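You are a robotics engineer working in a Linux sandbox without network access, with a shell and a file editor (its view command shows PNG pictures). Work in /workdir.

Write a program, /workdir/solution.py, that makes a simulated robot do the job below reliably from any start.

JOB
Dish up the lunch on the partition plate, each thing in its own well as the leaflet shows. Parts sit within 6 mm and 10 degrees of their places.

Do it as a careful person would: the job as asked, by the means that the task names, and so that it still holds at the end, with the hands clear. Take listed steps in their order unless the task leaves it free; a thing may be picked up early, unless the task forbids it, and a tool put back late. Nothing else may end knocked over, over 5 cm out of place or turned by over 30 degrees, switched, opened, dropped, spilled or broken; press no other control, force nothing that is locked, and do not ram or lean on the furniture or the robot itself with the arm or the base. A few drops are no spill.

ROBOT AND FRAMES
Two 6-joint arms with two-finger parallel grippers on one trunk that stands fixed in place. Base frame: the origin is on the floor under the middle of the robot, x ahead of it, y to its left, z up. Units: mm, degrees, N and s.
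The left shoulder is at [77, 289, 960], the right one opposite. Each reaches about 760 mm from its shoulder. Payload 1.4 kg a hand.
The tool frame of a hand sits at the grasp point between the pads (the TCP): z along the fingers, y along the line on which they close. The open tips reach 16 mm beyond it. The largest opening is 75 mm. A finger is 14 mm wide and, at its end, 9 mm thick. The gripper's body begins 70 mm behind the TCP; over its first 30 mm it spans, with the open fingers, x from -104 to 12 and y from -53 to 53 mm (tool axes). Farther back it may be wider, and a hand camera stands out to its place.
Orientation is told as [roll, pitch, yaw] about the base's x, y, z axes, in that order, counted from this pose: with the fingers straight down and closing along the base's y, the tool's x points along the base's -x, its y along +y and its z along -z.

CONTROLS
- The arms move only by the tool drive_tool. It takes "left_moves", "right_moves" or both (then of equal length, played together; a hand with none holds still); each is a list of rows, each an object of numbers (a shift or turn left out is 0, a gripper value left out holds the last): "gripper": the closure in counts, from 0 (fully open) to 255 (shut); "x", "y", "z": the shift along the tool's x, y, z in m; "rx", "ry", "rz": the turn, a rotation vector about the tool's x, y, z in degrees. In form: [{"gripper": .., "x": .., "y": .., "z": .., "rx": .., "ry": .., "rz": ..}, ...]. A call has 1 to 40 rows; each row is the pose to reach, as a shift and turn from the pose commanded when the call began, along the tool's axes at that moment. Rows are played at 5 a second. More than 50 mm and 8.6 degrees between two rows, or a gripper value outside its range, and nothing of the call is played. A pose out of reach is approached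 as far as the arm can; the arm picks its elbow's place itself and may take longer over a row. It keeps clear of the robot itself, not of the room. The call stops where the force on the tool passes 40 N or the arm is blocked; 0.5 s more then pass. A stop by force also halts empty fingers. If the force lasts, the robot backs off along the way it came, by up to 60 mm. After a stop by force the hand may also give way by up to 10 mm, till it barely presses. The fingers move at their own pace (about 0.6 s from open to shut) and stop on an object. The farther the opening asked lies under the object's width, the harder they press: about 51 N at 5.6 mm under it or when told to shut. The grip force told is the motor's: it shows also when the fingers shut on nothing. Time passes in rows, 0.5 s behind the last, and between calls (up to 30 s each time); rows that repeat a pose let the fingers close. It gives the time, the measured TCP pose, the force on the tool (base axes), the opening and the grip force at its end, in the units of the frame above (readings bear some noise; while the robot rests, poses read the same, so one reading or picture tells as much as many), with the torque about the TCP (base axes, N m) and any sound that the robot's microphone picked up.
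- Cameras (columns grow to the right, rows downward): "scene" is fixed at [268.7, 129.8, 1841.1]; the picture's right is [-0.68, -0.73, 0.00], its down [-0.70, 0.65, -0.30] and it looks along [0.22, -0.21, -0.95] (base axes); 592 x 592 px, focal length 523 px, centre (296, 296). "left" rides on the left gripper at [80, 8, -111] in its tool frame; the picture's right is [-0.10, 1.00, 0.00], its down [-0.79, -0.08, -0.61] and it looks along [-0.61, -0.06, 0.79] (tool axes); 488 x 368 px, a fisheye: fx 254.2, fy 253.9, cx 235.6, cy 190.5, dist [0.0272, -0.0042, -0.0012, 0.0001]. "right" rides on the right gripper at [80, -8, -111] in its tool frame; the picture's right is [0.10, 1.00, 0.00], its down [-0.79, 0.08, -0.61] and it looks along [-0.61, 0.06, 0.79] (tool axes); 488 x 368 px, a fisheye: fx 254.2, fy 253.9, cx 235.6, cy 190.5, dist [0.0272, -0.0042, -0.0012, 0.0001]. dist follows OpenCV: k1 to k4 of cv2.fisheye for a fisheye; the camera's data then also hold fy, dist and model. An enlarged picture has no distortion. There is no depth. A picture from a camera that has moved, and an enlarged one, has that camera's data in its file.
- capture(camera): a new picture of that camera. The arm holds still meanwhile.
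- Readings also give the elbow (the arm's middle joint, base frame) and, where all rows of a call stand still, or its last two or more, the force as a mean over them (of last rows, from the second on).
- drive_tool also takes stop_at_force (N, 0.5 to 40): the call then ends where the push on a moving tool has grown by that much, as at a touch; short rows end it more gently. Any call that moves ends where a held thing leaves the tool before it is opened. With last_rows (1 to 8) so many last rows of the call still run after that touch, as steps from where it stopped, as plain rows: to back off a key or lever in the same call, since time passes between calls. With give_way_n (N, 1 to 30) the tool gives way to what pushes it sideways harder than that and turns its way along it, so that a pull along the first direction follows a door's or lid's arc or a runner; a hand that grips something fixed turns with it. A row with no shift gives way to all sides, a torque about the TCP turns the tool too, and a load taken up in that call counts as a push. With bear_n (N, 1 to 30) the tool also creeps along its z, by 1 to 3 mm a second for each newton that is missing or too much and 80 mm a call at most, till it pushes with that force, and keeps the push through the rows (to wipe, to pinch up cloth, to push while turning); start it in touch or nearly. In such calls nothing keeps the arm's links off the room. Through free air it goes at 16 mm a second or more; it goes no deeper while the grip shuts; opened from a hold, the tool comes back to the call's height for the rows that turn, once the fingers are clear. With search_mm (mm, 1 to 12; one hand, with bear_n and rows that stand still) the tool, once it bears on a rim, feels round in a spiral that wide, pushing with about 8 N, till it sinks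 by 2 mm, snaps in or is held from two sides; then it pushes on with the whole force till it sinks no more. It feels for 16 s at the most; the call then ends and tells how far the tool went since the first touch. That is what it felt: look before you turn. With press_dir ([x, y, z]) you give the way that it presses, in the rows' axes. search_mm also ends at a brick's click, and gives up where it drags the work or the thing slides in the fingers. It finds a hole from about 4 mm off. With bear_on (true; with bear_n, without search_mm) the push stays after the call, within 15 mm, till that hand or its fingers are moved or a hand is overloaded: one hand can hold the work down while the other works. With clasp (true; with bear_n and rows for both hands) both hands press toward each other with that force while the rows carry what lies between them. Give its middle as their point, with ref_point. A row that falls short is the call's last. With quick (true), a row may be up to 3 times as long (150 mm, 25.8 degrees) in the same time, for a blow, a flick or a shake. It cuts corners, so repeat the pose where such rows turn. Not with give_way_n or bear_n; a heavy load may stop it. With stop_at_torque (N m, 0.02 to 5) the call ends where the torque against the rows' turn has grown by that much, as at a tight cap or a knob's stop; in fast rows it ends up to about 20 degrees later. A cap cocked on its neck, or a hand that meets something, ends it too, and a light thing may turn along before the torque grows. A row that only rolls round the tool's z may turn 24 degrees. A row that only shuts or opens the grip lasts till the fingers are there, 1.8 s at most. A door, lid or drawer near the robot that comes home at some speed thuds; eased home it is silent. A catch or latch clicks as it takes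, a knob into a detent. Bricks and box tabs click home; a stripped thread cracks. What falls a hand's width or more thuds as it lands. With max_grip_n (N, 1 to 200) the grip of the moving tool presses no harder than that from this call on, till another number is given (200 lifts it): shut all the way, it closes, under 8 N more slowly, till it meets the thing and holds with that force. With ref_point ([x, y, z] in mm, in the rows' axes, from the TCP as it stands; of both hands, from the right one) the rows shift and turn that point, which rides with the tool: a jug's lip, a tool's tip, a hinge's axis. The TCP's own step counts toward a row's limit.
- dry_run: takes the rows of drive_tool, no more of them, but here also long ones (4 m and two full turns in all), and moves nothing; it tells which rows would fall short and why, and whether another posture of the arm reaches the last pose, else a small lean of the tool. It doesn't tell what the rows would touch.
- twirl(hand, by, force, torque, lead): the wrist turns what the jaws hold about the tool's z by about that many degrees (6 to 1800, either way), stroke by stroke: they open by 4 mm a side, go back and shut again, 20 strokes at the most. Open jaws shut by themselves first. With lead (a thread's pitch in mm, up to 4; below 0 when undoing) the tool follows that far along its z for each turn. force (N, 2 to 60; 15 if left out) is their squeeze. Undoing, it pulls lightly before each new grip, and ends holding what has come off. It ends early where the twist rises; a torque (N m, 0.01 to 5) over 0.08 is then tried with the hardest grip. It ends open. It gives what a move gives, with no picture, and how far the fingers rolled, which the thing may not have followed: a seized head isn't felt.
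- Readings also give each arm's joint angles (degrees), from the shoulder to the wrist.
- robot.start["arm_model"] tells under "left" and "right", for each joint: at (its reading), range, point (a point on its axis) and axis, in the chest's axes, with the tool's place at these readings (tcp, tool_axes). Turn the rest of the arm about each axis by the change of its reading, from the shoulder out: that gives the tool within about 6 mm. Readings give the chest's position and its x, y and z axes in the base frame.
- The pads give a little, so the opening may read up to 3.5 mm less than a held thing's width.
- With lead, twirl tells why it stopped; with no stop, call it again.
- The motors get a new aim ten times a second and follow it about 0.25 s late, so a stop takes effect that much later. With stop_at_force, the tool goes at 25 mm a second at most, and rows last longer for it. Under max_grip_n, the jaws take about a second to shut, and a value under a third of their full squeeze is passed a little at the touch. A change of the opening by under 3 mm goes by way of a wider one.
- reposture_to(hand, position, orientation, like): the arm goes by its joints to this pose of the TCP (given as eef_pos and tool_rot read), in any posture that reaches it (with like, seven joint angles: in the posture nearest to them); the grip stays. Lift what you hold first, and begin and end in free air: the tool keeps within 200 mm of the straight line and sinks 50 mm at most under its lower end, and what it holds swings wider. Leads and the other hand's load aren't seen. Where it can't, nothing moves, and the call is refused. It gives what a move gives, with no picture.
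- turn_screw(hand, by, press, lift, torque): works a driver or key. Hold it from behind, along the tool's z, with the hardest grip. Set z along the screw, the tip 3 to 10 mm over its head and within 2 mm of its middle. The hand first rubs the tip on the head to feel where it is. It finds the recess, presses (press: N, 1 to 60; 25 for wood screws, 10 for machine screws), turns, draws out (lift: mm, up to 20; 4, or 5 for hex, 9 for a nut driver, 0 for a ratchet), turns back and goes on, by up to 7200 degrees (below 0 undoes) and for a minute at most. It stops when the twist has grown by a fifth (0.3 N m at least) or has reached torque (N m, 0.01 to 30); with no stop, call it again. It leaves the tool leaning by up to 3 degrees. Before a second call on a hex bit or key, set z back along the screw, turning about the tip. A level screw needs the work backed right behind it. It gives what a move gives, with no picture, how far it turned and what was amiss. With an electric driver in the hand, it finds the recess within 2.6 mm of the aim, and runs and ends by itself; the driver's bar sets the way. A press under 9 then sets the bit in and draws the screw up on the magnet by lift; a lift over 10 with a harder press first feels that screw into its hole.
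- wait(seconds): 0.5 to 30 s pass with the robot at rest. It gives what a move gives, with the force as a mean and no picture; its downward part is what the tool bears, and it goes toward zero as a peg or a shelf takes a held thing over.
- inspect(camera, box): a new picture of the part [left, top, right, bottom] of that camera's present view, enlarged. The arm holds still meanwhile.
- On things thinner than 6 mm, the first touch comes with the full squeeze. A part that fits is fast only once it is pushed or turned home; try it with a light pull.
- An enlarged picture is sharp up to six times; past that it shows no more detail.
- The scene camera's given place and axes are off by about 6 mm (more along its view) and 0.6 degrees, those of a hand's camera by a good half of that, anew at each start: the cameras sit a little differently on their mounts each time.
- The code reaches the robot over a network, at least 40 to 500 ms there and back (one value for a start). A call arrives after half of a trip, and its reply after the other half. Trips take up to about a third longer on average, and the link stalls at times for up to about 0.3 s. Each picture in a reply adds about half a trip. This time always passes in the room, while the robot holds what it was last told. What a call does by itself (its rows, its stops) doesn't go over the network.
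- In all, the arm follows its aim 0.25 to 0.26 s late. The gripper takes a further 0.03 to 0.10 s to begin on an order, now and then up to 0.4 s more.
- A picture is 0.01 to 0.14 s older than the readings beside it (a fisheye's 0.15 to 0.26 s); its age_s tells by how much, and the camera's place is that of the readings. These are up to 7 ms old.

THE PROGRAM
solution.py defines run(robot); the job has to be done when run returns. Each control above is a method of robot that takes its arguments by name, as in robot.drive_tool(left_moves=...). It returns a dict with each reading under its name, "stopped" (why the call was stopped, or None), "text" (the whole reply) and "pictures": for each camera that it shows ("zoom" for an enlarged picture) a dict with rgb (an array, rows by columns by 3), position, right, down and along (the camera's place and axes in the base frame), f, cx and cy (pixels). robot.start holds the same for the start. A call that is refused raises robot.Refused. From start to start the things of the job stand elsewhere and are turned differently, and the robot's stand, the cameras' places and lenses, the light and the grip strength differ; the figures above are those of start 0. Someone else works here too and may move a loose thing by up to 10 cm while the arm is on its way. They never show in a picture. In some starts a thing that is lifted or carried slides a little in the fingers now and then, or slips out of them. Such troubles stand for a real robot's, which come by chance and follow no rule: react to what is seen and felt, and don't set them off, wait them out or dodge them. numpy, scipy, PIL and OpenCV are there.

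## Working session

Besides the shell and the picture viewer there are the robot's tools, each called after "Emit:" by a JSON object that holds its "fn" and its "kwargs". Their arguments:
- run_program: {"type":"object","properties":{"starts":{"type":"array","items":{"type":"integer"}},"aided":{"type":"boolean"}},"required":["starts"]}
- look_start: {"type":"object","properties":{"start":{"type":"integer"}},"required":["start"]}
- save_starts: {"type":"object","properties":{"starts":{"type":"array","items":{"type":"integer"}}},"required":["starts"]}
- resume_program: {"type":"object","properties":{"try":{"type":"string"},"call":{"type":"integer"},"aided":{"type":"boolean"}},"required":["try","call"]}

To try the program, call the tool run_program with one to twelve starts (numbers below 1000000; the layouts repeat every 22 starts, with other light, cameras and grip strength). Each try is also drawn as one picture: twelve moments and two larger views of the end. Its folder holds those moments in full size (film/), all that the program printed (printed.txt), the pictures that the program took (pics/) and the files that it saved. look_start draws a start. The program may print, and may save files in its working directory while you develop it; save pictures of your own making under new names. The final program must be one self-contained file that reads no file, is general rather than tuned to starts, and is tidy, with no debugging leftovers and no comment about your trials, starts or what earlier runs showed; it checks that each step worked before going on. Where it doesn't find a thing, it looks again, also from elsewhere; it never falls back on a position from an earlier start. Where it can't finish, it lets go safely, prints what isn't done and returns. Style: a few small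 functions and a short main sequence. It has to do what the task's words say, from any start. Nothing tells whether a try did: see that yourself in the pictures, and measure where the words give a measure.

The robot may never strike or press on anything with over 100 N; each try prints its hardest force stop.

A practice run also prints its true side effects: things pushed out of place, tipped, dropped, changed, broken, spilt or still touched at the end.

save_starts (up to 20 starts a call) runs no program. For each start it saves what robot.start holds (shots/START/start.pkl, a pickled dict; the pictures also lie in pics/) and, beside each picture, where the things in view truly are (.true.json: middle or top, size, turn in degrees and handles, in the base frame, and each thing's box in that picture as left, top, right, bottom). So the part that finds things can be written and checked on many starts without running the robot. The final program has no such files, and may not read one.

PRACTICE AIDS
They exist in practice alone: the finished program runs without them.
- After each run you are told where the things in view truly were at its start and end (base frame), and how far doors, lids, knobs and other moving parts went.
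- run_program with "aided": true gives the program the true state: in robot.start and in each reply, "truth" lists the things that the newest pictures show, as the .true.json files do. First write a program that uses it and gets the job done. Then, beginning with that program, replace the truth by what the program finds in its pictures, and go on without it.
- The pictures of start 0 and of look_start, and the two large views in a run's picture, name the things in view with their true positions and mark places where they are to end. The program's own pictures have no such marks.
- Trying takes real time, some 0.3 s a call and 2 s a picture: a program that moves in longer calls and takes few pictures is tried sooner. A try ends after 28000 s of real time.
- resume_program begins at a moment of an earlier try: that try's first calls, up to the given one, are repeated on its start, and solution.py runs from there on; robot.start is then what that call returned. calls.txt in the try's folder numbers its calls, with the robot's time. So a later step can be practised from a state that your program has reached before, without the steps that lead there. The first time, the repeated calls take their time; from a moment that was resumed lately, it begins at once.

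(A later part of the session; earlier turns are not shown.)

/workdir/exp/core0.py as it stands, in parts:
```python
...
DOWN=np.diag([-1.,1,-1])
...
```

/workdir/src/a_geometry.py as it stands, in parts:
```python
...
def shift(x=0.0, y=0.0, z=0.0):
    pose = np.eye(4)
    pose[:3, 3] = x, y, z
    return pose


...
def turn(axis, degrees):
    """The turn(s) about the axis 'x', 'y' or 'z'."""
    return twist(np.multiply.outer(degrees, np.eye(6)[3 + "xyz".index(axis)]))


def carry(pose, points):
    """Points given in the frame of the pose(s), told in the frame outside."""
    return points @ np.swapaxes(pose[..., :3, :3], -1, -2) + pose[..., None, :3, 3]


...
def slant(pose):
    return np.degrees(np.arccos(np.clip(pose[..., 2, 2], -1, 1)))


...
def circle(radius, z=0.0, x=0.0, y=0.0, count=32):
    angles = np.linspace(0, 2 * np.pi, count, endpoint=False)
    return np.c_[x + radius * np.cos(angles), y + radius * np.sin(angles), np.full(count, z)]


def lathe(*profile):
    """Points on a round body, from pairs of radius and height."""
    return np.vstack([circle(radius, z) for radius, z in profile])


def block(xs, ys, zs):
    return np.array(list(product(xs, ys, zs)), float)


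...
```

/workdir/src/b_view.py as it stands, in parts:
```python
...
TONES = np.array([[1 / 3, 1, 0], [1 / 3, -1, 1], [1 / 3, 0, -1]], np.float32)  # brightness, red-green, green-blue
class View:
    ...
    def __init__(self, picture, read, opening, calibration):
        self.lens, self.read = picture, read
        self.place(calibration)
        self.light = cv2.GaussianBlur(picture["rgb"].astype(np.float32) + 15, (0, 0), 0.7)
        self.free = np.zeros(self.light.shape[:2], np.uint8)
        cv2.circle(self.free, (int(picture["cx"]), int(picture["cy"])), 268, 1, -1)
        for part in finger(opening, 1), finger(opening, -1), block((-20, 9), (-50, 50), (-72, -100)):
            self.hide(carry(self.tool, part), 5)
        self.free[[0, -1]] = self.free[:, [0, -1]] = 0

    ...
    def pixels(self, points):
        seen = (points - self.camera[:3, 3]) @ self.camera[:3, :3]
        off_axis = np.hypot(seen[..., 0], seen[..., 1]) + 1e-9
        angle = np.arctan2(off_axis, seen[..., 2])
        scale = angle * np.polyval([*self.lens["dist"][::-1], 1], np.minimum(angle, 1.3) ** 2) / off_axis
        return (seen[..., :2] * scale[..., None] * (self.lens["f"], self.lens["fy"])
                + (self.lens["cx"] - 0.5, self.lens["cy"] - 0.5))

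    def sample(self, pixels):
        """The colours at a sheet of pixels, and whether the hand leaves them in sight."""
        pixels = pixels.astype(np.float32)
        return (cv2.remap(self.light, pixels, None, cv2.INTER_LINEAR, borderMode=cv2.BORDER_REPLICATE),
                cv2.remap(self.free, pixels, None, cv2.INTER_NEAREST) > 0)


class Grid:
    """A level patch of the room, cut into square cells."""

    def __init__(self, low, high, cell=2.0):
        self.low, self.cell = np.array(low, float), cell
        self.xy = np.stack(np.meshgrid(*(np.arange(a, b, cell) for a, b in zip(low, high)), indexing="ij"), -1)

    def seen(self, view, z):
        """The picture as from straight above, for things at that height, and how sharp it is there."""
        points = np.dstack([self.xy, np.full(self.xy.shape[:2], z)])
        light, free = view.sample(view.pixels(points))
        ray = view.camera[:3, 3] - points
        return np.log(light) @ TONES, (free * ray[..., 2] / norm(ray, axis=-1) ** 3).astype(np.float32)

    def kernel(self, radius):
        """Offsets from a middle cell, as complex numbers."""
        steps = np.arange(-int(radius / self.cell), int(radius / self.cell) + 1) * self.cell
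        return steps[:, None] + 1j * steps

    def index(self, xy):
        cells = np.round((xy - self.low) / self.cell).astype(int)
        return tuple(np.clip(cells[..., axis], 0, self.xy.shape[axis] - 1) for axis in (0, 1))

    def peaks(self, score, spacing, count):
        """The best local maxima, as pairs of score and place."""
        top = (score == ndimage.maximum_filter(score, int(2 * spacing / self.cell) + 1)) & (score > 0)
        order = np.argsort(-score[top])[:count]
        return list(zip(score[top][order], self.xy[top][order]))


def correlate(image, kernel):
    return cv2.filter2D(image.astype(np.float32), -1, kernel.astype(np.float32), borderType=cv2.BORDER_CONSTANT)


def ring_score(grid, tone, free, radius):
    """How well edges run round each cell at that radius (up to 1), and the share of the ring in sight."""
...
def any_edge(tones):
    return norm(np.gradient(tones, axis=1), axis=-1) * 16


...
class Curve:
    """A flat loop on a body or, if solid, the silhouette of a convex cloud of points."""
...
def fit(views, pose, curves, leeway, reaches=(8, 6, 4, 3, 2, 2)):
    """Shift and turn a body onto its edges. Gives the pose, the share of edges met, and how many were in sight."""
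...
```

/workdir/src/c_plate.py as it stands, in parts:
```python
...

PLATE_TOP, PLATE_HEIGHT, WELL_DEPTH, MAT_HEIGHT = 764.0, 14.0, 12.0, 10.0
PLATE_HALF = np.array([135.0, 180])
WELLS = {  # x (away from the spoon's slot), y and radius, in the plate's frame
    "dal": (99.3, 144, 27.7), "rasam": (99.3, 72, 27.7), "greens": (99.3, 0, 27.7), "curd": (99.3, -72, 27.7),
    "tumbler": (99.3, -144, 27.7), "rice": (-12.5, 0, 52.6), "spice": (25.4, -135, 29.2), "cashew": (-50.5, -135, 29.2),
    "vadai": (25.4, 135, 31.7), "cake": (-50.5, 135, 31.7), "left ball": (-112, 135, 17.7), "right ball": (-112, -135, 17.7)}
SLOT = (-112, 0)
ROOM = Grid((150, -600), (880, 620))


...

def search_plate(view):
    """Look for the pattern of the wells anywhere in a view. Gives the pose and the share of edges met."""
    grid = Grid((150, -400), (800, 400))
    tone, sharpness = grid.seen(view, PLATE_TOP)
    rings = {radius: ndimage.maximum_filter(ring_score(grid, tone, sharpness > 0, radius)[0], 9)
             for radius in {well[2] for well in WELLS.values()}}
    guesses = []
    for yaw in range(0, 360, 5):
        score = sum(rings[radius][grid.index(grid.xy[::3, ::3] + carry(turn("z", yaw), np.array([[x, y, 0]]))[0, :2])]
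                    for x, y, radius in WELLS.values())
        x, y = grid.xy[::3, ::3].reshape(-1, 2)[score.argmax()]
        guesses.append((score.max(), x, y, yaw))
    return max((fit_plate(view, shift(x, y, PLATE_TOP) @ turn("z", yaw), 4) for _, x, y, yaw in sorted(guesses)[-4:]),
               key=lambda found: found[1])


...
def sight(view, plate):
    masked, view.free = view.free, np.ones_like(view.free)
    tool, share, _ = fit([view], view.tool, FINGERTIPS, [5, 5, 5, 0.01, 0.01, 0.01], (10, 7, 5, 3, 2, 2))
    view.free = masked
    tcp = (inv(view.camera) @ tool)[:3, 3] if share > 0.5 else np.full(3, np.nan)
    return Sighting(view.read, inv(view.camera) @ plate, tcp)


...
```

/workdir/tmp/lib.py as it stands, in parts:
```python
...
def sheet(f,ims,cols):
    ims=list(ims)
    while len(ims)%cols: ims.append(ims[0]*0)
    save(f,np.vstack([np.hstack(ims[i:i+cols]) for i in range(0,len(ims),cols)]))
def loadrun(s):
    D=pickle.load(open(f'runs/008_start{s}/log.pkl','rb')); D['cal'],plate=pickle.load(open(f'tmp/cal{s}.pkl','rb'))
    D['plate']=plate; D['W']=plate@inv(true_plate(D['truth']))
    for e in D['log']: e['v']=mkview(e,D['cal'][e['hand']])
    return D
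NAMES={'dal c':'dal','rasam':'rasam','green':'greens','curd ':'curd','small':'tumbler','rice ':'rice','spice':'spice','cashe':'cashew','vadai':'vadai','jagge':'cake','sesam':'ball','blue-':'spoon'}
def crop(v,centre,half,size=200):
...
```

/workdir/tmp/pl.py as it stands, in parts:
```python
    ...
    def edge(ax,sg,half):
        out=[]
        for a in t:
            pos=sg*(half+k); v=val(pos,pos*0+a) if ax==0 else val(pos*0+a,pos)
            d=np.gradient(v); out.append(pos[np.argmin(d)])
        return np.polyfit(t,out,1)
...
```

View /workdir/tmp/b.png

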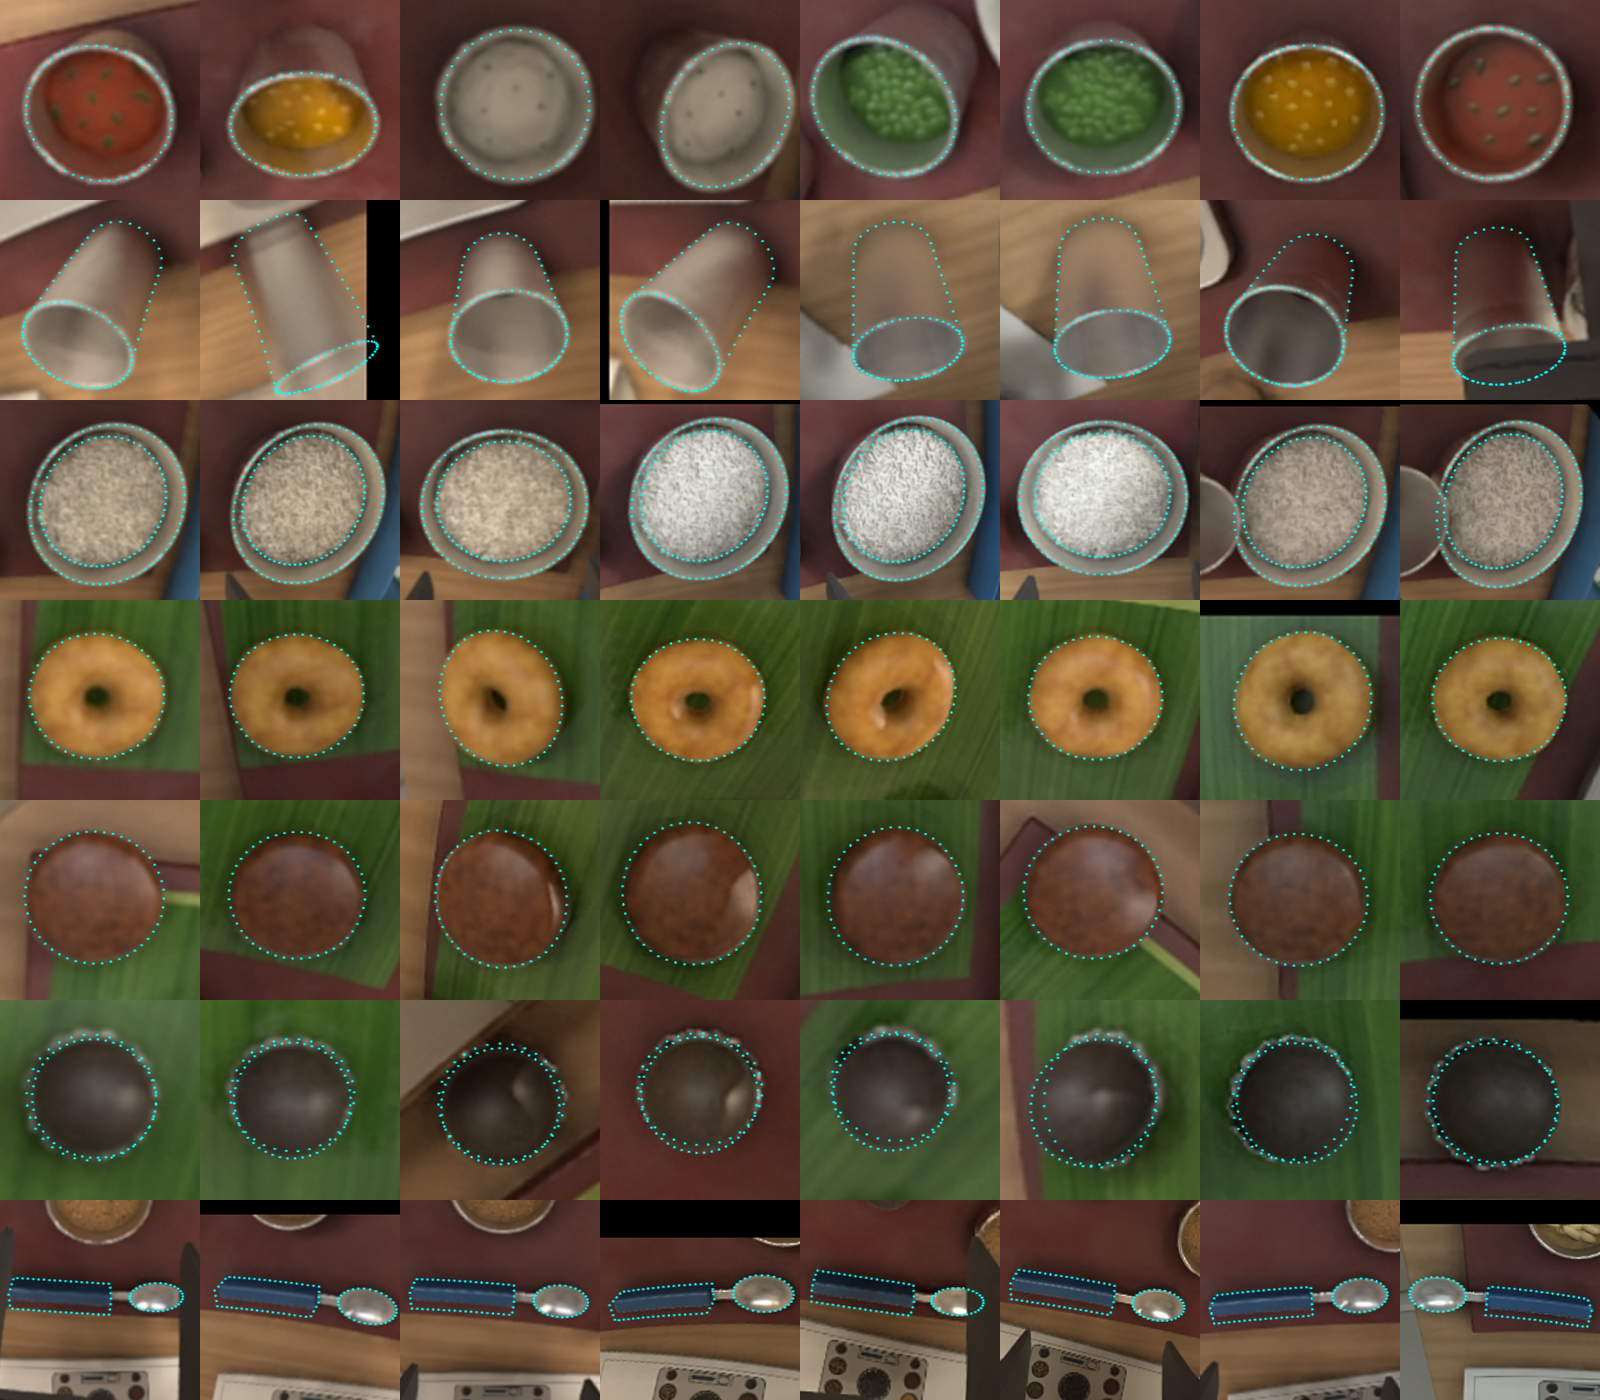

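```bash
cd /workdir && cat > tmp/t14.py <<'E'
exec(open('tmp/lib.py').read())
R={}
def disc(v,c,r0,r1):
    P=np.vstack([circle(r,count=24) for r in np.linspace(r0,r1,5)])+c; l,ok=v.sample(v.pixels(P)[None]); return (np.log(l[0])@TONES).mean(0) if ok.all() else None
for s in (0,2,7,9,6,11):
    D=loadrun(s)
    for h in SHOULDERS:
        if (s,h)==(0,'right'): continue
        L=[e for e in D['log'] if e['hand']==h]
        G=carry(D['plate'],block(np.arange(-120,121,10),np.arange(-160,161,10),[0])); W=[]
        for e in L:
            l,ok=e['v'].sample(e['v'].pixels(G)[None])
            if ok.sum()>200: W.append(np.median(np.log(l[ok])@TONES,0))
        white=np.median(W,0); print(s,h,white,np.std(W,0))
        for e in L:
            v=e['v']
            for t in e['truth']:
                k=NAMES.get(t['name'][:5])
                if not k: continue
                c=carry(D['W'],np.array([t['centre']]))[0]; ray=v.camera[:3,3]-c
                if norm(ray)>350 or ray[2]/norm(ray)<.6: continue
                if k=='tumbler' and t['tilt']>45: k='lying'
                c[2]+={'tumbler':34,'rice':14,'spice':8,'cashew':8,'lying':10,'vadai':4,'cake':4,'ball':2,'spoon':3}.get(k,12)
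                if k=='spoon': c+=carry(turn('z',t['yaw']+90),np.array([[0,-28,0.]]))[0]
                m=disc(v,c,*{'rice':(5,38),'ball':(2,11),'spoon':(1,4),'vadai':(9,20)}.get(k,(3,17)))
                if m is not None: R.setdefault(k,{}).setdefault((s,h),[]).append(m-white)
            for k,c in (('mat',[20,215,-14]),('wood',[215,130,-24]),('tray',[-100,520,0]),('leaf',[-60,-220,-14]),('sheet',[330,-130,-24])):
                if s==9: continue
                c=carry(D['plate'],np.array([c]))[0]; m=disc(v,c,1,6)
                if m is not None and norm(v.camera[:3,3]-c)<400: R.setdefault(k,{}).setdefault((s,h),[]).append(m-white)
for k,d in R.items():
    a=np.vstack(list(d.values())); print(k.ljust(8),len(a),np.median(a,0),a.std(0),' '.join(str(np.median(x,0)) for x in d.values()))
E
python3 tmp/t14.py
```

```text
0 left [4.89 0.13 0.14] [0.07 0.   0.  ]
2 left [5.09 0.05 0.06] [0.04 0.   0.01]
2 right [4.89 0.06 0.07] [0.04 0.   0.  ]
7 left [5.09 0.06 0.1 ] [0.05 0.01 0.01]
7 right [4.85 0.11 0.17] [0.07 0.01 0.01]
9 left [4.97 0.02 0.03] [0.03 0.   0.  ]
9 right [4.9  0.06 0.06] [0.04 0.   0.  ]
6 left [5.13 0.05 0.07] [0.05 0.   0.01]
6 right [ 4.84 -0.01  0.05] [0.05 0.   0.01]
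11 left [5.08 0.08 0.1 ] [0.05 0.   0.01]
11 right [4.92 0.11 0.11] [0.03 0.   0.  ]
rasam    39 [-0.8   0.52  0.22] [0.16 0.06 0.09] [-0.88  0.52  0.22] [-0.77  0.62  0.34] [-0.77  0.52  0.16] [-0.54  0.64  0.42] [-0.6   0.48  0.19] [-0.88  0.51  0.22]
tray     22 [-0.63  0.28  0.19] [0.11 0.14 0.13] [-0.77  0.26  0.13] [-0.64  0.4   0.32] [-0.62  0.29  0.18] [-0.51  0.2   0.15] [-0.56  0.33  0.23]
greens   50 [-0.82 -0.26  0.41] [0.14 0.03 0.06] [-0.88 -0.24  0.34] [-0.76 -0.25  0.42] [-0.89 -0.2   0.37] [-0.53 -0.3   0.54] [-0.81 -0.26  0.4 ] [-0.86 -0.27  0.42]
curd     30 [ 0.02 -0.01  0.01] [0.18 0.02 0.02] [-0.01 -0.01 -0.01] [ 0.32 -0.01  0.01] [-0.14  0.03  0.04] [ 0.25 -0.02  0.01] [ 0.15 -0.02 -0.01] [ 0.01 -0.02 -0.02]
mat      74 [-0.85  0.34 -0.01] [0.18 0.17 0.1 ] [-0.88  0.34 -0.02] [-0.73  0.33 -0.  ] [-0.55  0.24  0.  ] [-1.06  0.01  0.1 ] [-0.84  0.35 -0.01] [-0.84  0.33 -0.03] [-0.53  0.27 -0.02] [-0.95  0.36  0.02] [-0.86  0.35 -0.03]
dal      48 [-0.7   0.29  1.01] [0.18 0.02 0.28] [-0.79  0.27  0.77] [-0.48  0.29  1.32] [-0.66  0.32  0.89] [-0.41  0.28  1.15] [-0.77  0.29  1.22] [-0.86  0.28  0.88]
leaf     68 [-0.57 -0.28  0.48] [0.14 0.09 0.11] [-0.35 -0.11  0.27] [-0.66 -0.28  0.55] [-0.55 -0.29  0.48] [-0.69 -0.28  0.55] [-0.56 -0.29  0.45] [-0.64 -0.2   0.4 ] [-0.74 -0.24  0.61] [-0.56 -0.26  0.53] [-0.56 -0.28  0.45]
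rice     22 [ 0.05 -0.01  0.02] [0.15 0.02 0.02] [-0.02 -0.03 -0.01] [-0.09  0.02  0.04] [0.04 0.03 0.05] [ 0.32 -0.01  0.02] [ 0.06 -0.01  0.01] [ 0.03 -0.02 -0.  ]
wood     47 [-0.38  0.18  0.21] [0.11 0.05 0.06] [-0.35  0.16  0.21] [-0.26  0.21  0.25] [-0.39  0.26  0.2 ] [-0.42  0.19  0.12] [-0.5   0.23  0.21] [-0.33  0.18  0.23] [-0.34  0.22  0.17] [-0.45  0.17  0.2 ] [-0.41  0.17  0.2 ]
lying    3 [-0.03 -0.    0.01] [0.02 0.   0.  ] [0.01 0.01 0.02] [-0.04 -0.    0.01]
vadai    92 [-0.11  0.25  0.5 ] [0.09 0.01 0.02] [-0.04  0.25  0.5 ] [-0.14  0.25  0.5 ] [-0.32  0.19  0.51] [-0.08  0.25  0.5 ] [-0.12  0.26  0.52] [-0.15  0.25  0.53]
cake     100 [-0.51  0.3   0.16] [0.1  0.02 0.02] [-0.5   0.31  0.17] [-0.55  0.3   0.16] [-0.68  0.29  0.15] [-0.5   0.29  0.15] [-0.49  0.3   0.17] [-0.52  0.3   0.17]
ball     75 [-0.6   0.04  0.03] [0.06 0.01 0.01] [-0.55  0.04  0.04] [-0.66  0.04  0.02] [-0.59  0.04  0.03] [-0.64  0.04  0.03] [-0.66  0.04  0.  ] [-0.63  0.04  0.02]
spice    61 [-0.33  0.21  0.31] [0.08 0.02 0.02] [-0.33  0.24  0.35] [-0.37  0.2   0.29] [-0.34  0.22  0.33] [-0.31  0.21  0.3 ] [-0.35  0.2   0.3 ]
cashew   53 [-0.03  0.12  0.3 ] [0.1  0.01 0.01] [-0.01  0.12  0.3 ] [-0.02  0.11  0.29] [-0.02  0.12  0.31] [-0.04  0.12  0.3 ] [-0.04  0.11  0.3 ]
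spoon    49 [-0.48 -0.35 -0.34] [0.08 0.03 0.02] [-0.47 -0.33 -0.31] [-0.49 -0.35 -0.35] [-0.55 -0.35 -0.33] [-0.49 -0.36 -0.35] [-0.43 -0.33 -0.34]
sheet    8 [ 0.22 -0.01 -0.  ] [0.39 0.01 0.01] [0.46 0.01 0.01] [-0.21 -0.    0.01] [ 0.22 -0.01 -0.01] [-0.81 -0.01 -0.02] [ 0.15 -0.03 -0.  ] [ 0.23 -0.01 -0.01]
tumbler  17 [-0.27  0.05  0.03] [0.25 0.03 0.01] [-0.24  0.05  0.03] [-0.15  0.05  0.04] [-0.63  0.03  0.01]
```

```bash
cd /workdir && cat > tmp/t15.py <<'E'
exec(open('tmp/lib.py').read())
ims=[]
for s in (2,7,9,11):
    D=loadrun(s); V=[e['v'] for e in D['log'] if e['tag']=='survey']
    g=Grid((150,-620),(900,720),2.)
    for z in (740,785):
        T,W=zip(*[g.seen(v,z) for v in V]); T=np.array(T); W=np.clip(np.array(W),0,None)**2
        m=(T*W[...,None]).sum(0)/(W.sum(0)[...,None]+1e-20)
        ims.append((np.exp(m@inv(TONES))-15)[::-1,::-1]*1.15)
sheet('tmp/a.png',ims,2)
E
python3 tmp/t15.py
```

```text
(no output)
```

View /workdir/tmp/a.png

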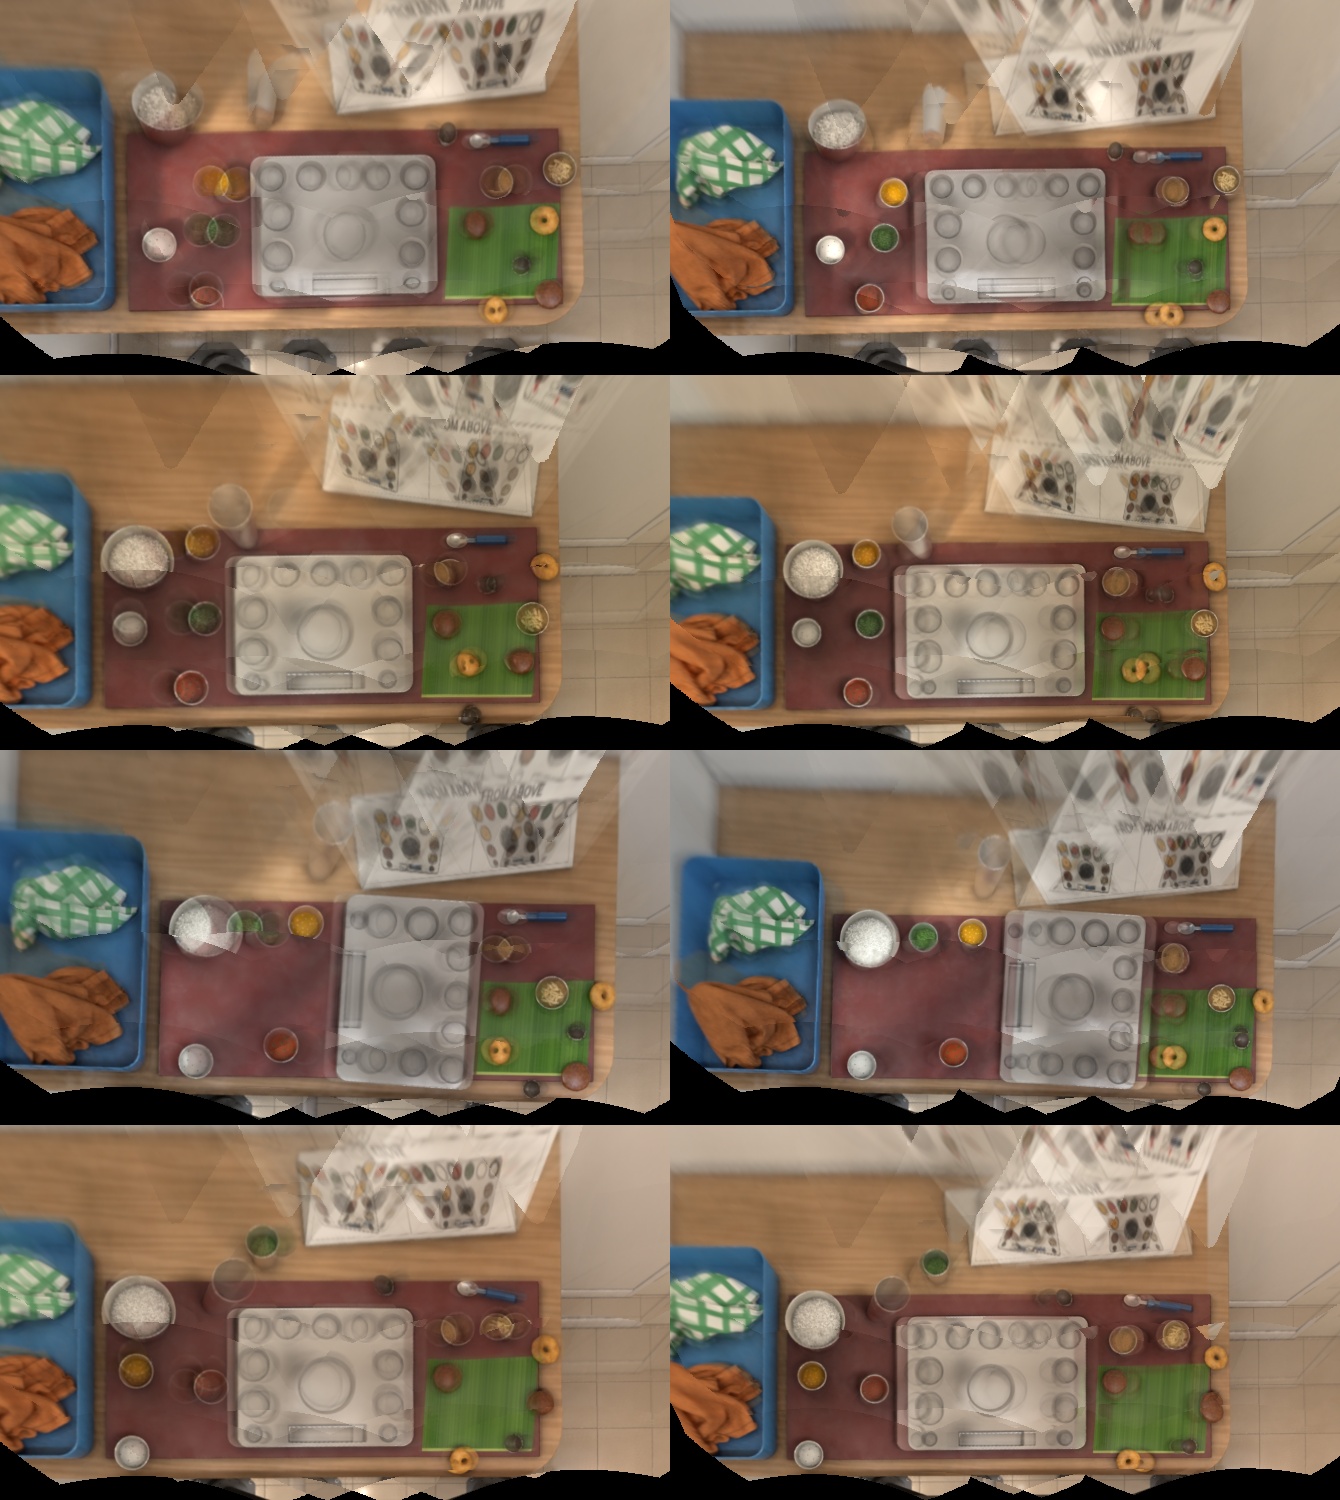

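```bash
cd /workdir && python3 - <<'E'
s=open('src/b_view.py').read()
s=s.replace('''    return norm(np.gradient(tones, axis=1), axis=-1) * 16
''','''    return norm(np.gradient(tones, axis=1) * [0.5, 1, 1], axis=-1) * 22


def blue_edge(tones):
    return np.gradient(tones[..., 1] + tones[..., 2], axis=1) * 12
''')
s=s.replace('''        self.lens, self.read = picture, read
''','''        self.lens, self.read, self.white = picture, read, np.zeros(3, np.float32)
''')
s=s.replace("return np.log(light) @ TONES,","return np.log(light) @ TONES - view.white,")
s=s.replace('''    def sample(self, pixels):''','''    def tones(self, points):
        """The colours, against the plate's steel, of those of the points that are in sight."""
        light, free = self.sample(self.pixels(points)[None])
        return np.log(light[free]) @ TONES - self.white

    def sample(self, pixels):''')
s=s.replace("(free * ray[..., 2] / norm(ray, axis=-1) ** 3).astype(np.float32)","free * sharpness(ray)")
s=s.replace('''class Grid:''','''def sharpness(ray):
    """How finely a camera at the end of that ray shows a level patch: 1 from 200 mm straight above."""
    return np.maximum(ray[..., 2], 0) * 200 ** 2 / norm(ray, axis=-1) ** 3


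class Grid:''')
open('src/b_view.py','w').write(s)
s=open('src/c_plate.py').read()
s=s.replace("tone, sharpness = grid.seen","tone, sharp = grid.seen").replace("sharpness > 0","sharp > 0")
s=s.replace("PLATE_TOP, PLATE_HEIGHT, WELL_DEPTH, MAT_HEIGHT = 764.0, 14.0, 12.0, 10.0","TABLE_TOP, MAT_TOP, PLATE_TOP, WELL_DEPTH = 740.0, 750.0, 764.0, 12.0")
s=s.replace("ROOM = Grid((150, -600), (880, 620))\n","")
s=s.replace('''def search_plate(view):''','''def steel_colour(views, plate):
    points = carry(plate, block(np.arange(-120, 121, 10), np.arange(-160, 161, 10), [0]))
    return np.median(np.vstack([view.tones(points) + view.white for view in views]), axis=0)


def search_plate(view):''')
open('src/c_plate.py','w').write(s)
s=open('tmp/lib.py').read()
s=s.replace("    return D\n","""    for h in SHOULDERS:
        V=[e['v'] for e in D['log'] if e['hand']==h]; w=steel_colour(V[:13],plate)
        for v in V: v.white=w
    return D
""")
open('tmp/lib.py','w').write(s)
E
cat > src/d_things.py <<'E'


# ---------------------------------------------------------------- the things

@dataclass(eq=False)
class Kind:
    """A sort of thing. Its frame has z up and its origin in the middle of its underside."""
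    name: str
    colour: tuple  # of its patch, against steel
    patch: np.ndarray  # points on its upper face
    curves: list
    radius: float
    height: float
    face: float  # the height of its round outline
    grips: np.ndarray  # poses of the tool in its frame
    width: float  # between the fingers
    squeeze: float
    tilts: bool = True
    length: float = 0.0  # along y, beyond the radius

    def match(self, tones):
        spread = np.array([0.3, 0.05, 0.05]) + np.abs(self.colour) * [0, 0.12, 0.3]
        return np.exp(-0.5 * (((tones - self.colour) / spread) ** 2).sum(-1))


def grip(height, tilt, depth):
    """The tool, leaning by `tilt`, on a body's axis at `height`, with the fingertips `depth` below that."""
    sin, cos = abs(np.sin(np.radians(tilt))), abs(np.cos(np.radians(tilt)))
    x = max(0.0, 6 - depth / (sin + cos))
    z = max(0.0, 16 - (depth - (6 - x) * sin) / cos)
    return shift(z=height) @ turn("y", -tilt) @ DOWN @ shift(-x * np.sign(tilt), 0, -z)


def grips(height, depth, tilts=(0, 10, 20, 25, 30, 35, 40, 45, 50)):
    return np.array([grip(height, tilt, depth) for tilt in tilts])


def disc(inner, outer, z):
    return lathe(*((radius, z) for radius in np.linspace(inner, outer, 4)))


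def pillow(radius, bulge, height):
    """A round, flat body with a rounded edge."""
    return lathe(*((radius - bulge + bulge * np.cos(angle), height / 2 * (1 + np.sin(angle)))
                   for angle in np.linspace(-np.pi / 2, np.pi / 2, 9)))


def rim(radius, z):
    return Curve(circle(radius, z, count=64), bright_line)


def cup(name, colour, radius, face, depth):
    return Kind(name, colour, disc(3, 17, face - 4), [rim(radius, face)], 29, face + 2, face,
                grips(face - 1, depth), 57, 25)


def sweet(name, colour, radius, height):
    return Kind(name, colour, disc(9, 20, height - 4), [Curve(pillow(radius, 11, height), any_edge, solid=True)],
                27, height, height / 2, grips(height / 2, height / 2 - 2.5), 53, 14)


DAL = cup("dal cup", (-0.65, 0.29, 1.0), 27.7, 35.3, 15)
RASAM = cup("rasam cup", (-0.75, 0.54, 0.25), 27.7, 35.3, 15)
GREENS = cup("greens cup", (-0.78, -0.26, 0.41), 27.7, 35.3, 15)
CURD = cup("curd cup", (0.1, -0.01, 0.01), 27.7, 35.3, 15)
SPICE = cup("spice powder cup", (-0.33, 0.21, 0.31), 28.1, 23.2, 10)
CASHEW = cup("cashew cup", (-0.03, 0.12, 0.3), 28.1, 23.2, 10)
VADAI = sweet("vadai", (-0.13, 0.25, 0.5), 26.5, 19)
CAKE = sweet("jaggery cake", (-0.52, 0.3, 0.16), 26.8, 16)
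BALL = Kind("sesame ball", (-0.6, 0.04, 0.03), disc(2, 10, 20),
            [Curve(pillow(15.6, 15.6, 31.2) + UP, any_edge, solid=True), Curve(circle(16.7, 14), bright_line)],
            17, 32, 16, grips(16, 8), 33, 12, tilts=False)
RICE = Kind("rice bowl", (0.05, 0, 0.02), disc(5, 38, 35), [rim(56.8, 41), Curve(circle(47.7, 30.5), any_edge)], 58, 42, 41,
            np.concatenate([shift(0, side * 55.5, 37) @ turn("x", -side * 12) @ grips(0, 7) for side in (1, -1)]), 4, 200)
TUMBLER = Kind("tumbler", (-0.2, 0.03, 0.02), disc(3, 17, 70),
               [rim(28.2, 72), Curve(lathe((23, 0), (28.6, 72.5)), any_edge, solid=True)], 29, 75, 72,
               np.concatenate([grips(70, 15, (-35, -20, 0, 10, 20, 30, 40, 50))]
                              + [shift(z=height) @ turn("y", -np.array(tilts)) @ DOWN @ shift(z=-6) for height, tilts in (
                                  (60, (-65, -50, 55, 60, 65, 70)), (38, (-130, -110, -90, -70, -50, 70, 90, 110, 120, 130)),
                                  (14, (120, 130, 135, 140, 145)))]), 54, 25)
SPOON = Kind("spoon", (-0.48, -0.35, -0.34), block((-3, 0, 3), np.arange(-55, 1, 5), [11]),
             [Curve(block((-7, 7), (-63, 8), (2, 13)), blue_edge, solid=True),
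              Curve(circle(1, 6) * [13.9, 20, 1] + [0, 44, 0], any_edge)], 11, 15, 8,
             np.concatenate([shift(y=-18) @ turn("z", yaw) @ grips(9, 5, (-15, 0, 15, 30)) for yaw in (90, -90)]),
             15, 25, tilts=False, length=53)

LYING = shift(z=25.7) @ turn("y", 86) @ shift(z=-36)  # the tumbler on its side, its mouth toward +x


@dataclass(eq=False)
class Thing:
    kind: Kind
    well: tuple  # its place in the plate's frame
    pose: np.ndarray = None
    placed: bool = False

    def middle(self):
        return carry(self.pose, UP[None] * self.kind.height / 2)[0]


def lunch():
    """The leaflet's steps, in their order."""
    steps = [(DAL, "dal"), (RASAM, "rasam"), (GREENS, "greens"), (CURD, "curd"), (TUMBLER, "tumbler"), (RICE, "rice"),
             (SPICE, "spice"), (CASHEW, "cashew"), (VADAI, "vadai"), (CAKE, "cake")]
    things = [Thing(kind, (*WELLS[well][:2], -WELL_DEPTH)) for kind, well in steps]
    things += [Thing(kind, (*WELLS[well][:2], kind.height - WELL_DEPTH)) for kind, well in steps[-2:]]
    things += [Thing(SPOON, (*SLOT, -WELL_DEPTH))]
    return things + [Thing(BALL, (*WELLS[well][:2], -WELL_DEPTH)) for well in ("left ball", "right ball")]


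# ---------------------------------------------------------------- finding things

def is_lying(kind, pose):
    return kind is TUMBLER and slant(pose) > 45


def best_views(views, kind, pose, count=3):
    """The sharpest of the views that have the thing in sight."""
    outline = carry(pose, circle(min(kind.radius, 30), kind.face, count=12))
    worth = [sharpness(view.camera[:3, 3] - outline[0]) * max(len(view.tones(outline)) - 7, 0) for view in views]
    return [views[k] for k in np.argsort(worth)[::-1][:count] if worth[k] > max(0.4, 0.25 * max(worth))]


def colour_match(views, kind, pose):
    patch = carry(pose, disc(3, 14, 0) @ turn("y", 90)[:3, :3] + 42 * UP if is_lying(kind, pose) else kind.patch)
    if is_lying(kind, pose):
        patch = carry(shift(*carry(pose, 42 * UP[None])[0]), disc(3, 14, 0))
    tones = np.vstack([view.tones(patch) for view in views])
    return kind.match(tones.mean(0)) if len(tones) else 0.0


def examine(views, kind, guess):
    """Fit a thing near a guessed pose. Gives how well it is borne out (0 to 1) and the pose."""
    views = best_views(views, kind, guess)
    if not views:
        return 0.0, guess
    if kind is SPOON or is_lying(kind, guess):
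        starts = [(guess, [12, 12, 12, 12, 2, 0.01] if kind is TUMBLER else [12, 12, 4, 1, 0.01, 20], 0)]
    else:
        face, down = carry(guess, UP[None] * kind.face)[0], shift(z=-kind.face)
        starts = [(shift(*face) @ down, [12, 12, 8, 0.01, 0.01, 0.01], 0)]
        if kind.tilts:
            starts += [(shift(*face) @ turn("z", yaw) @ turn("y", min(18, 500 / kind.radius)) @ down,
                        [12, 12, 8, 10, 10, 0.01], 0.07) for yaw in range(0, 360, 90)]
    fits = [(*fit(views, start, kind.curves, leeway)[:2], doubt) for start, leeway, doubt in starts]
    pose, share, _ = max(fits, key=lambda found: found[1] - found[2])
    return share * colour_match(views, kind, pose) ** 0.5, pose


class Scan:
    """Maps over a patch of the table that tell where each kind of thing may be."""

    def __init__(self, views, grid):
        self.views, self.grid, self.layers = views, grid, {}

    def layer(self, z):
        z = round(z / 6) * 6
        if z not in self.layers:
            self.layers[z] = [self.grid.seen(view, z) for view in self.views]
        return self.layers[z]

    def colour(self, kind, tone, free, radius):
        patch = abs(self.grid.kernel(radius)) <= radius
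        share = correlate(free, patch)
        return kind.match(correlate(tone * free[..., None], patch) / np.maximum(share, 1)[..., None]) * (share > 0.7 * patch.sum())

    def round_places(self, kind):
        total, weight = 0, 0.05
        for tone, sharp in self.layer(MAT_TOP - 2 + kind.face):
            ring, share = ring_score(self.grid, tone, sharp > 0, kind.radius - 1)
            score = ndimage.maximum_filter(ring * self.colour(kind, tone, sharp > 0, 0.6 * kind.radius), 5)
            trust = np.where(share > 0.7, sharp, 0) ** 2
            total, weight = total + trust * score, weight + trust
        return [shift(*xy, MAT_TOP - 2) for _, xy in self.grid.peaks(cv2.GaussianBlur(total / weight, (0, 0), 1.5), 25, 5)]

    def long_places(self, kind, z, half_width, half_length):
        """Where, and which way, a bar of the thing's colour lies between two stretches of another."""
        layer = self.layer(z)
        match = (sum(sharp ** 2 * self.colour(kind, tone, sharp > 0, 2) for tone, sharp in layer)
                 / sum((sharp ** 2 for _, sharp in layer), 0.02))
        yaws, scores = np.arange(0, 180, 15), []
        for yaw in yaws:
            at = self.grid.kernel(half_length + half_width + 20) * np.exp(-1j * np.radians(yaw))
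            bars = [(abs(at.real) < half_length) & (abs(at.imag - side * (half_width + 14)) < (6 if side else half_width))
                    for side in (0, 1, -1)]
            inside, left, right = (correlate(match, bar / bar.sum()) for bar in bars)
            scores.append(inside - np.maximum(left, right))
        return [shift(*xy, MAT_TOP - 5) @ turn("z", yaws[np.argmax(scores, 0)[self.grid.index(xy)]] + turned)
                for _, xy in self.grid.peaks(np.max(scores, 0), 40, 3) for turned in (0, 180)]

    def guesses(self, kind):
        if kind is SPOON:
            return [place @ turn("z", 90) @ shift(y=28) for place in self.long_places(kind, MAT_TOP + 8, 6, 33)]
        lying = [place @ LYING for place in self.long_places(kind, TABLE_TOP + 30, 20, 30)] if kind is TUMBLER else []
        return self.round_places(kind) + lying


def overlap(kind, pose, other):
    apart = norm(Thing(kind, (), pose).middle()[:2] - other.middle()[:2])
    return apart < 0.75 * (kind.radius + other.kind.radius)


def search(views, grid, wanted, known):
    """Look all over the grid for the wanted things. Sets the poses of those found and gives the rest."""
    scan = Scan(views, grid)
    finds = [(*examine(views, kind, guess), kind) for kind in dict.fromkeys(thing.kind for thing in wanted)
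             for guess in scan.guesses(kind)]
    wanted, known = list(wanted), list(known)
    for score, pose, kind in sorted(finds, key=lambda found: -found[0]):
        thing = next((thing for thing in wanted if thing.kind is kind), None)
        if thing and score > 0.3 and not any(overlap(kind, pose, other) for other in known):
            thing.pose, thing.score = pose, score
            wanted.remove(thing)
            known.append(thing)
    return wanted
E
cat > tmp/t16.py <<'E'
exec(open('tmp/lib.py').read())
KN={'dal':DAL,'rasam':RASAM,'greens':GREENS,'curd':CURD,'tumbler':TUMBLER,'rice':RICE,'spice':SPICE,'cashew':CASHEW,'vadai':VADAI,'cake':CAKE,'ball':BALL,'spoon':SPOON}
for s in map(int,sys.argv[1:]):
    D=loadrun(s); L=[e for e in D['log'] if e['tag']=='survey']; V=[e['v'] for e in L]; t0=time.time()
    scan=Scan(V,Grid((150,-600),(880,620))); print('---',s)
    for k,kind in KN.items():
        T=[t for e in (L[0],L[-1]) for t in e['truth'] if NAMES.get(t['name'][:5])==k]; out=[]
        for g in scan.guesses(kind):
            q,p=examine(V,kind,g); m=Thing(kind,(),p).middle(); d=[m-carry(D['W'],np.array([t['centre']]))[0] for t in T]; i=np.argmin(norm(d,axis=1))
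            out.append('*%.2f %s t%.0f/%d'%(q,np.round(d[i]).astype(int),slant(p),T[i]['tilt']) if norm(d[i])<20 else '%.2f@%d,%d'%(q,*m[:2]) if q>.2 else '.')
        print(k.ljust(8),' | '.join(out))
    print('%.0fs'%(time.time()-t0))
E
export OMP_NUM_THREADS=1; python3 tmp/t16.py 2 7 9 > tmp/o1.txt 2>&1 & python3 tmp/t16.py 6 11 > tmp/o2.txt 2>&1; wait; cat tmp/o1.txt tmp/o2.txt
```

```text
--- 2
dal      *0.55 [0 0 0] t0/0 | . | . | . | .
rasam    *0.88 [1 2 0] t0/0 | . | . | . | .
greens   *0.75 [1 1 1] t0/0 | . | . | . | .
curd     *0.73 [0 1 1] t2/0 | . | . | 0.35@528,-119 | 0.21@324,-117
tumbler  . | 0.25@398,398 | . | . | . | 0.21@204,517 | 0.24@204,518 | *0.29 [ 4 -2 -6] t86/85 | *0.12 [-2  1 -1] t87/85 | . | .
rice     *0.45 [-2 -1  2] t10/9 | . | . | . | .
spice    *0.57 [-1  0  0] t0/0 | 0.49@546,-396 | . | . | .
cashew   *0.97 [ 0  0 -2] t0/0 | . | . | . | .
vadai    *0.64 [ 1 -1  0] t0/0 | *0.55 [ 2 -1 -3] t0/19 | 0.42@522,-289 | . | 0.35@545,-396
cake     *0.66 [0 0 1] t12/0 | *0.68 [ 2 -2 -1] t7/0 | 0.29@523,-286 | . | .
ball     *0.54 [ 0 -1 -1] t0/0 | *0.47 [-1 -2 -4] t0/0 | . | . | .
spoon    0.30@612,-333 | *0.51 [-2 -1  1] t0/0 | 0.36@391,492 | . | . | .
75s
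--- 7
dal      *0.69 [-1  1  2] t0/0 | . | . | . | .
rasam    *0.77 [0 2 0] t0/0 | . | . | . | .
greens   *0.58 [1 1 0] t0/0 | . | . | . | .
curd     *0.58 [0 2 1] t0/0 | . | . | . | 0.26@488,-72
tumbler  *0.42 [-1  1  1] t0/0 | 0.55@383,444 | . | . | . | . | . | . | . | 0.23@173,193 | .
rice     . | *0.50 [ 0  2 -2] t0/0 | . | . | .
spice    *0.67 [ 1 -2 -4] t0/0 | . | 0.28@405,-348 | . | .
cashew   *0.59 [ 0 -2  1] t0/0 | 0.39@492,-176 | 0.21@624,-367 | . | .
vadai    *0.59 [ 2 -3 -4] t0/0 | *0.65 [-1 -2  2] t23/18 | 0.28@491,-179 | . | 0.23@406,-348
cake     *0.68 [ 1 -1  1] t12/0 | *0.64 [ 3 -2 -2] t10/0 | . | 0.34@491,-178 | .
ball     *0.51 [ 0 -2 -3] t0/0 | *0.65 [-2 -8  5] t0/0 | . | . | .
spoon    0.39@562,-290 | *0.51 [-1 -3 -1] t0/0 | 0.23@338,538 | 0.21@399,539 | . | .
68s
--- 9
dal      *0.51 [-3  3  0] t0/0 | . | . | 0.22@486,-287 | .
rasam    *0.37 [-1  1  0] t0/0 | . | . | . | .
greens   *0.46 [-4  2  0] t0/0 | . | . | . | .
curd     *0.72 [-2  2  0] t0/0 | . | 0.21@532,-69 | . | 0.21@467,-202
tumbler  . | *0.29 [ 1  2 -1] t0/0 | . | 0.20@273,346 | . | . | . | . | . | . | .
rice     *0.37 [-2  2  0] t0/0 | . | . | . | .
spice    *0.87 [0 0 1] t0/0 | 0.53@405,-384 | . | . | 0.21@240,-423
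cashew   *0.98 [0 0 0] t0/0 | 0.37@487,-287 | . | . | .
vadai    *0.85 [ 0 -2 -1] t0/0 | *0.78 [ 1 -2 -1] t17/18 | 0.44@487,-286 | 0.25@409,-386 | 0.28@242,-427
cake     *0.72 [-1 -2  2] t11/0 | *0.59 [ 0 -3  1] t0/0 | 0.33@487,-286 | . | .
ball     *0.55 [ 2 -3 -5] t0/0 | *0.67 [ 0 -2 -2] t0/0 | . | . | .
spoon    0.35@558,-403 | *0.62 [0 0 2] t1/0 | 0.30@338,434 | . | . | .
62s
--- 6
dal      *0.63 [ 0  0 -1] t0/0 | . | . | . | .
rasam    *0.78 [0 2 0] t19/19 | . | . | . | .
greens   *0.70 [0 1 1] t0/0 | . | . | . | .
curd     *0.91 [0 3 0] t0/0 | . | . | . | 0.39@479,-125
tumbler  . | 0.22@255,405 | . | . | . | *0.25 [ 5  1 -4] t86/85 | *0.13 [ 9  1 -3] t88/85 | . | . | . | 0.21@169,184
rice     *0.50 [-2  1  0] t8/7 | 0.21@648,-352 | . | . | .
spice    *0.88 [0 0 1] t0/0 | 0.44@482,-337 | . | 0.23@293,-398 | .
cashew   *0.88 [1 0 1] t0/0 | 0.49@503,-253 | . | . | .
vadai    *0.80 [0 0 0] t0/0 | *0.88 [ 0 -1  0] t18/16 | 0.43@503,-253 | 0.27@482,-337 | 0.21@401,-320
cake     *0.67 [0 0 0] t0/0 | *0.81 [ 1 -1  0] t7/0 | 0.38@217,263 | . | 0.31@503,-252
ball     *0.61 [ 1 -1 -1] t0/0 | *0.67 [ 1 -1 -1] t0/0 | . | 0.23@681,-331 | 0.33@682,-105
spoon    *0.46 [ 1 -1 -1] t0/0 | 0.39@556,-330 | . | . | . | 0.23@265,589
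76s
--- 11
dal      *0.91 [0 1 0] t0/0 | . | . | . | .
rasam    *0.68 [0 1 1] t0/0 | . | . | . | .
greens   *0.71 [-1  2  1] t0/0 | . | . | . | .
curd     *0.87 [0 2 0] t0/0 | . | . | 0.23@495,229 | .
tumbler  0.43@238,440 | . | . | . | . | . | . | . | . | . | .
rice     *0.57 [ 0  0 -1] t0/0 | . | . | . | .
spice    *0.84 [ 0 -1 -1] t0/0 | 0.33@484,-288 | . | . | .
cashew   *0.68 [ 0 -1  1] t0/0 | 0.45@474,-189 | . | . | .
vadai    *0.86 [ 0 -1 -1] t21/24 | *0.71 [-1 -1  0] t21/18 | 0.36@474,-189 | 0.27@484,-289 | .
cake     *0.62 [0 0 1] t0/0 | *0.70 [ 1 -2 -2] t21/26 | . | . | 0.36@474,-189
ball     *0.62 [ 1 -1 -1] t0/0 | *0.47 [ 1 -1 -6] t0/0 | . | . | .
spoon    0.33@545,-309 | *0.57 [-1 -2  0] t0/0 | . | . | . | .
68s
```

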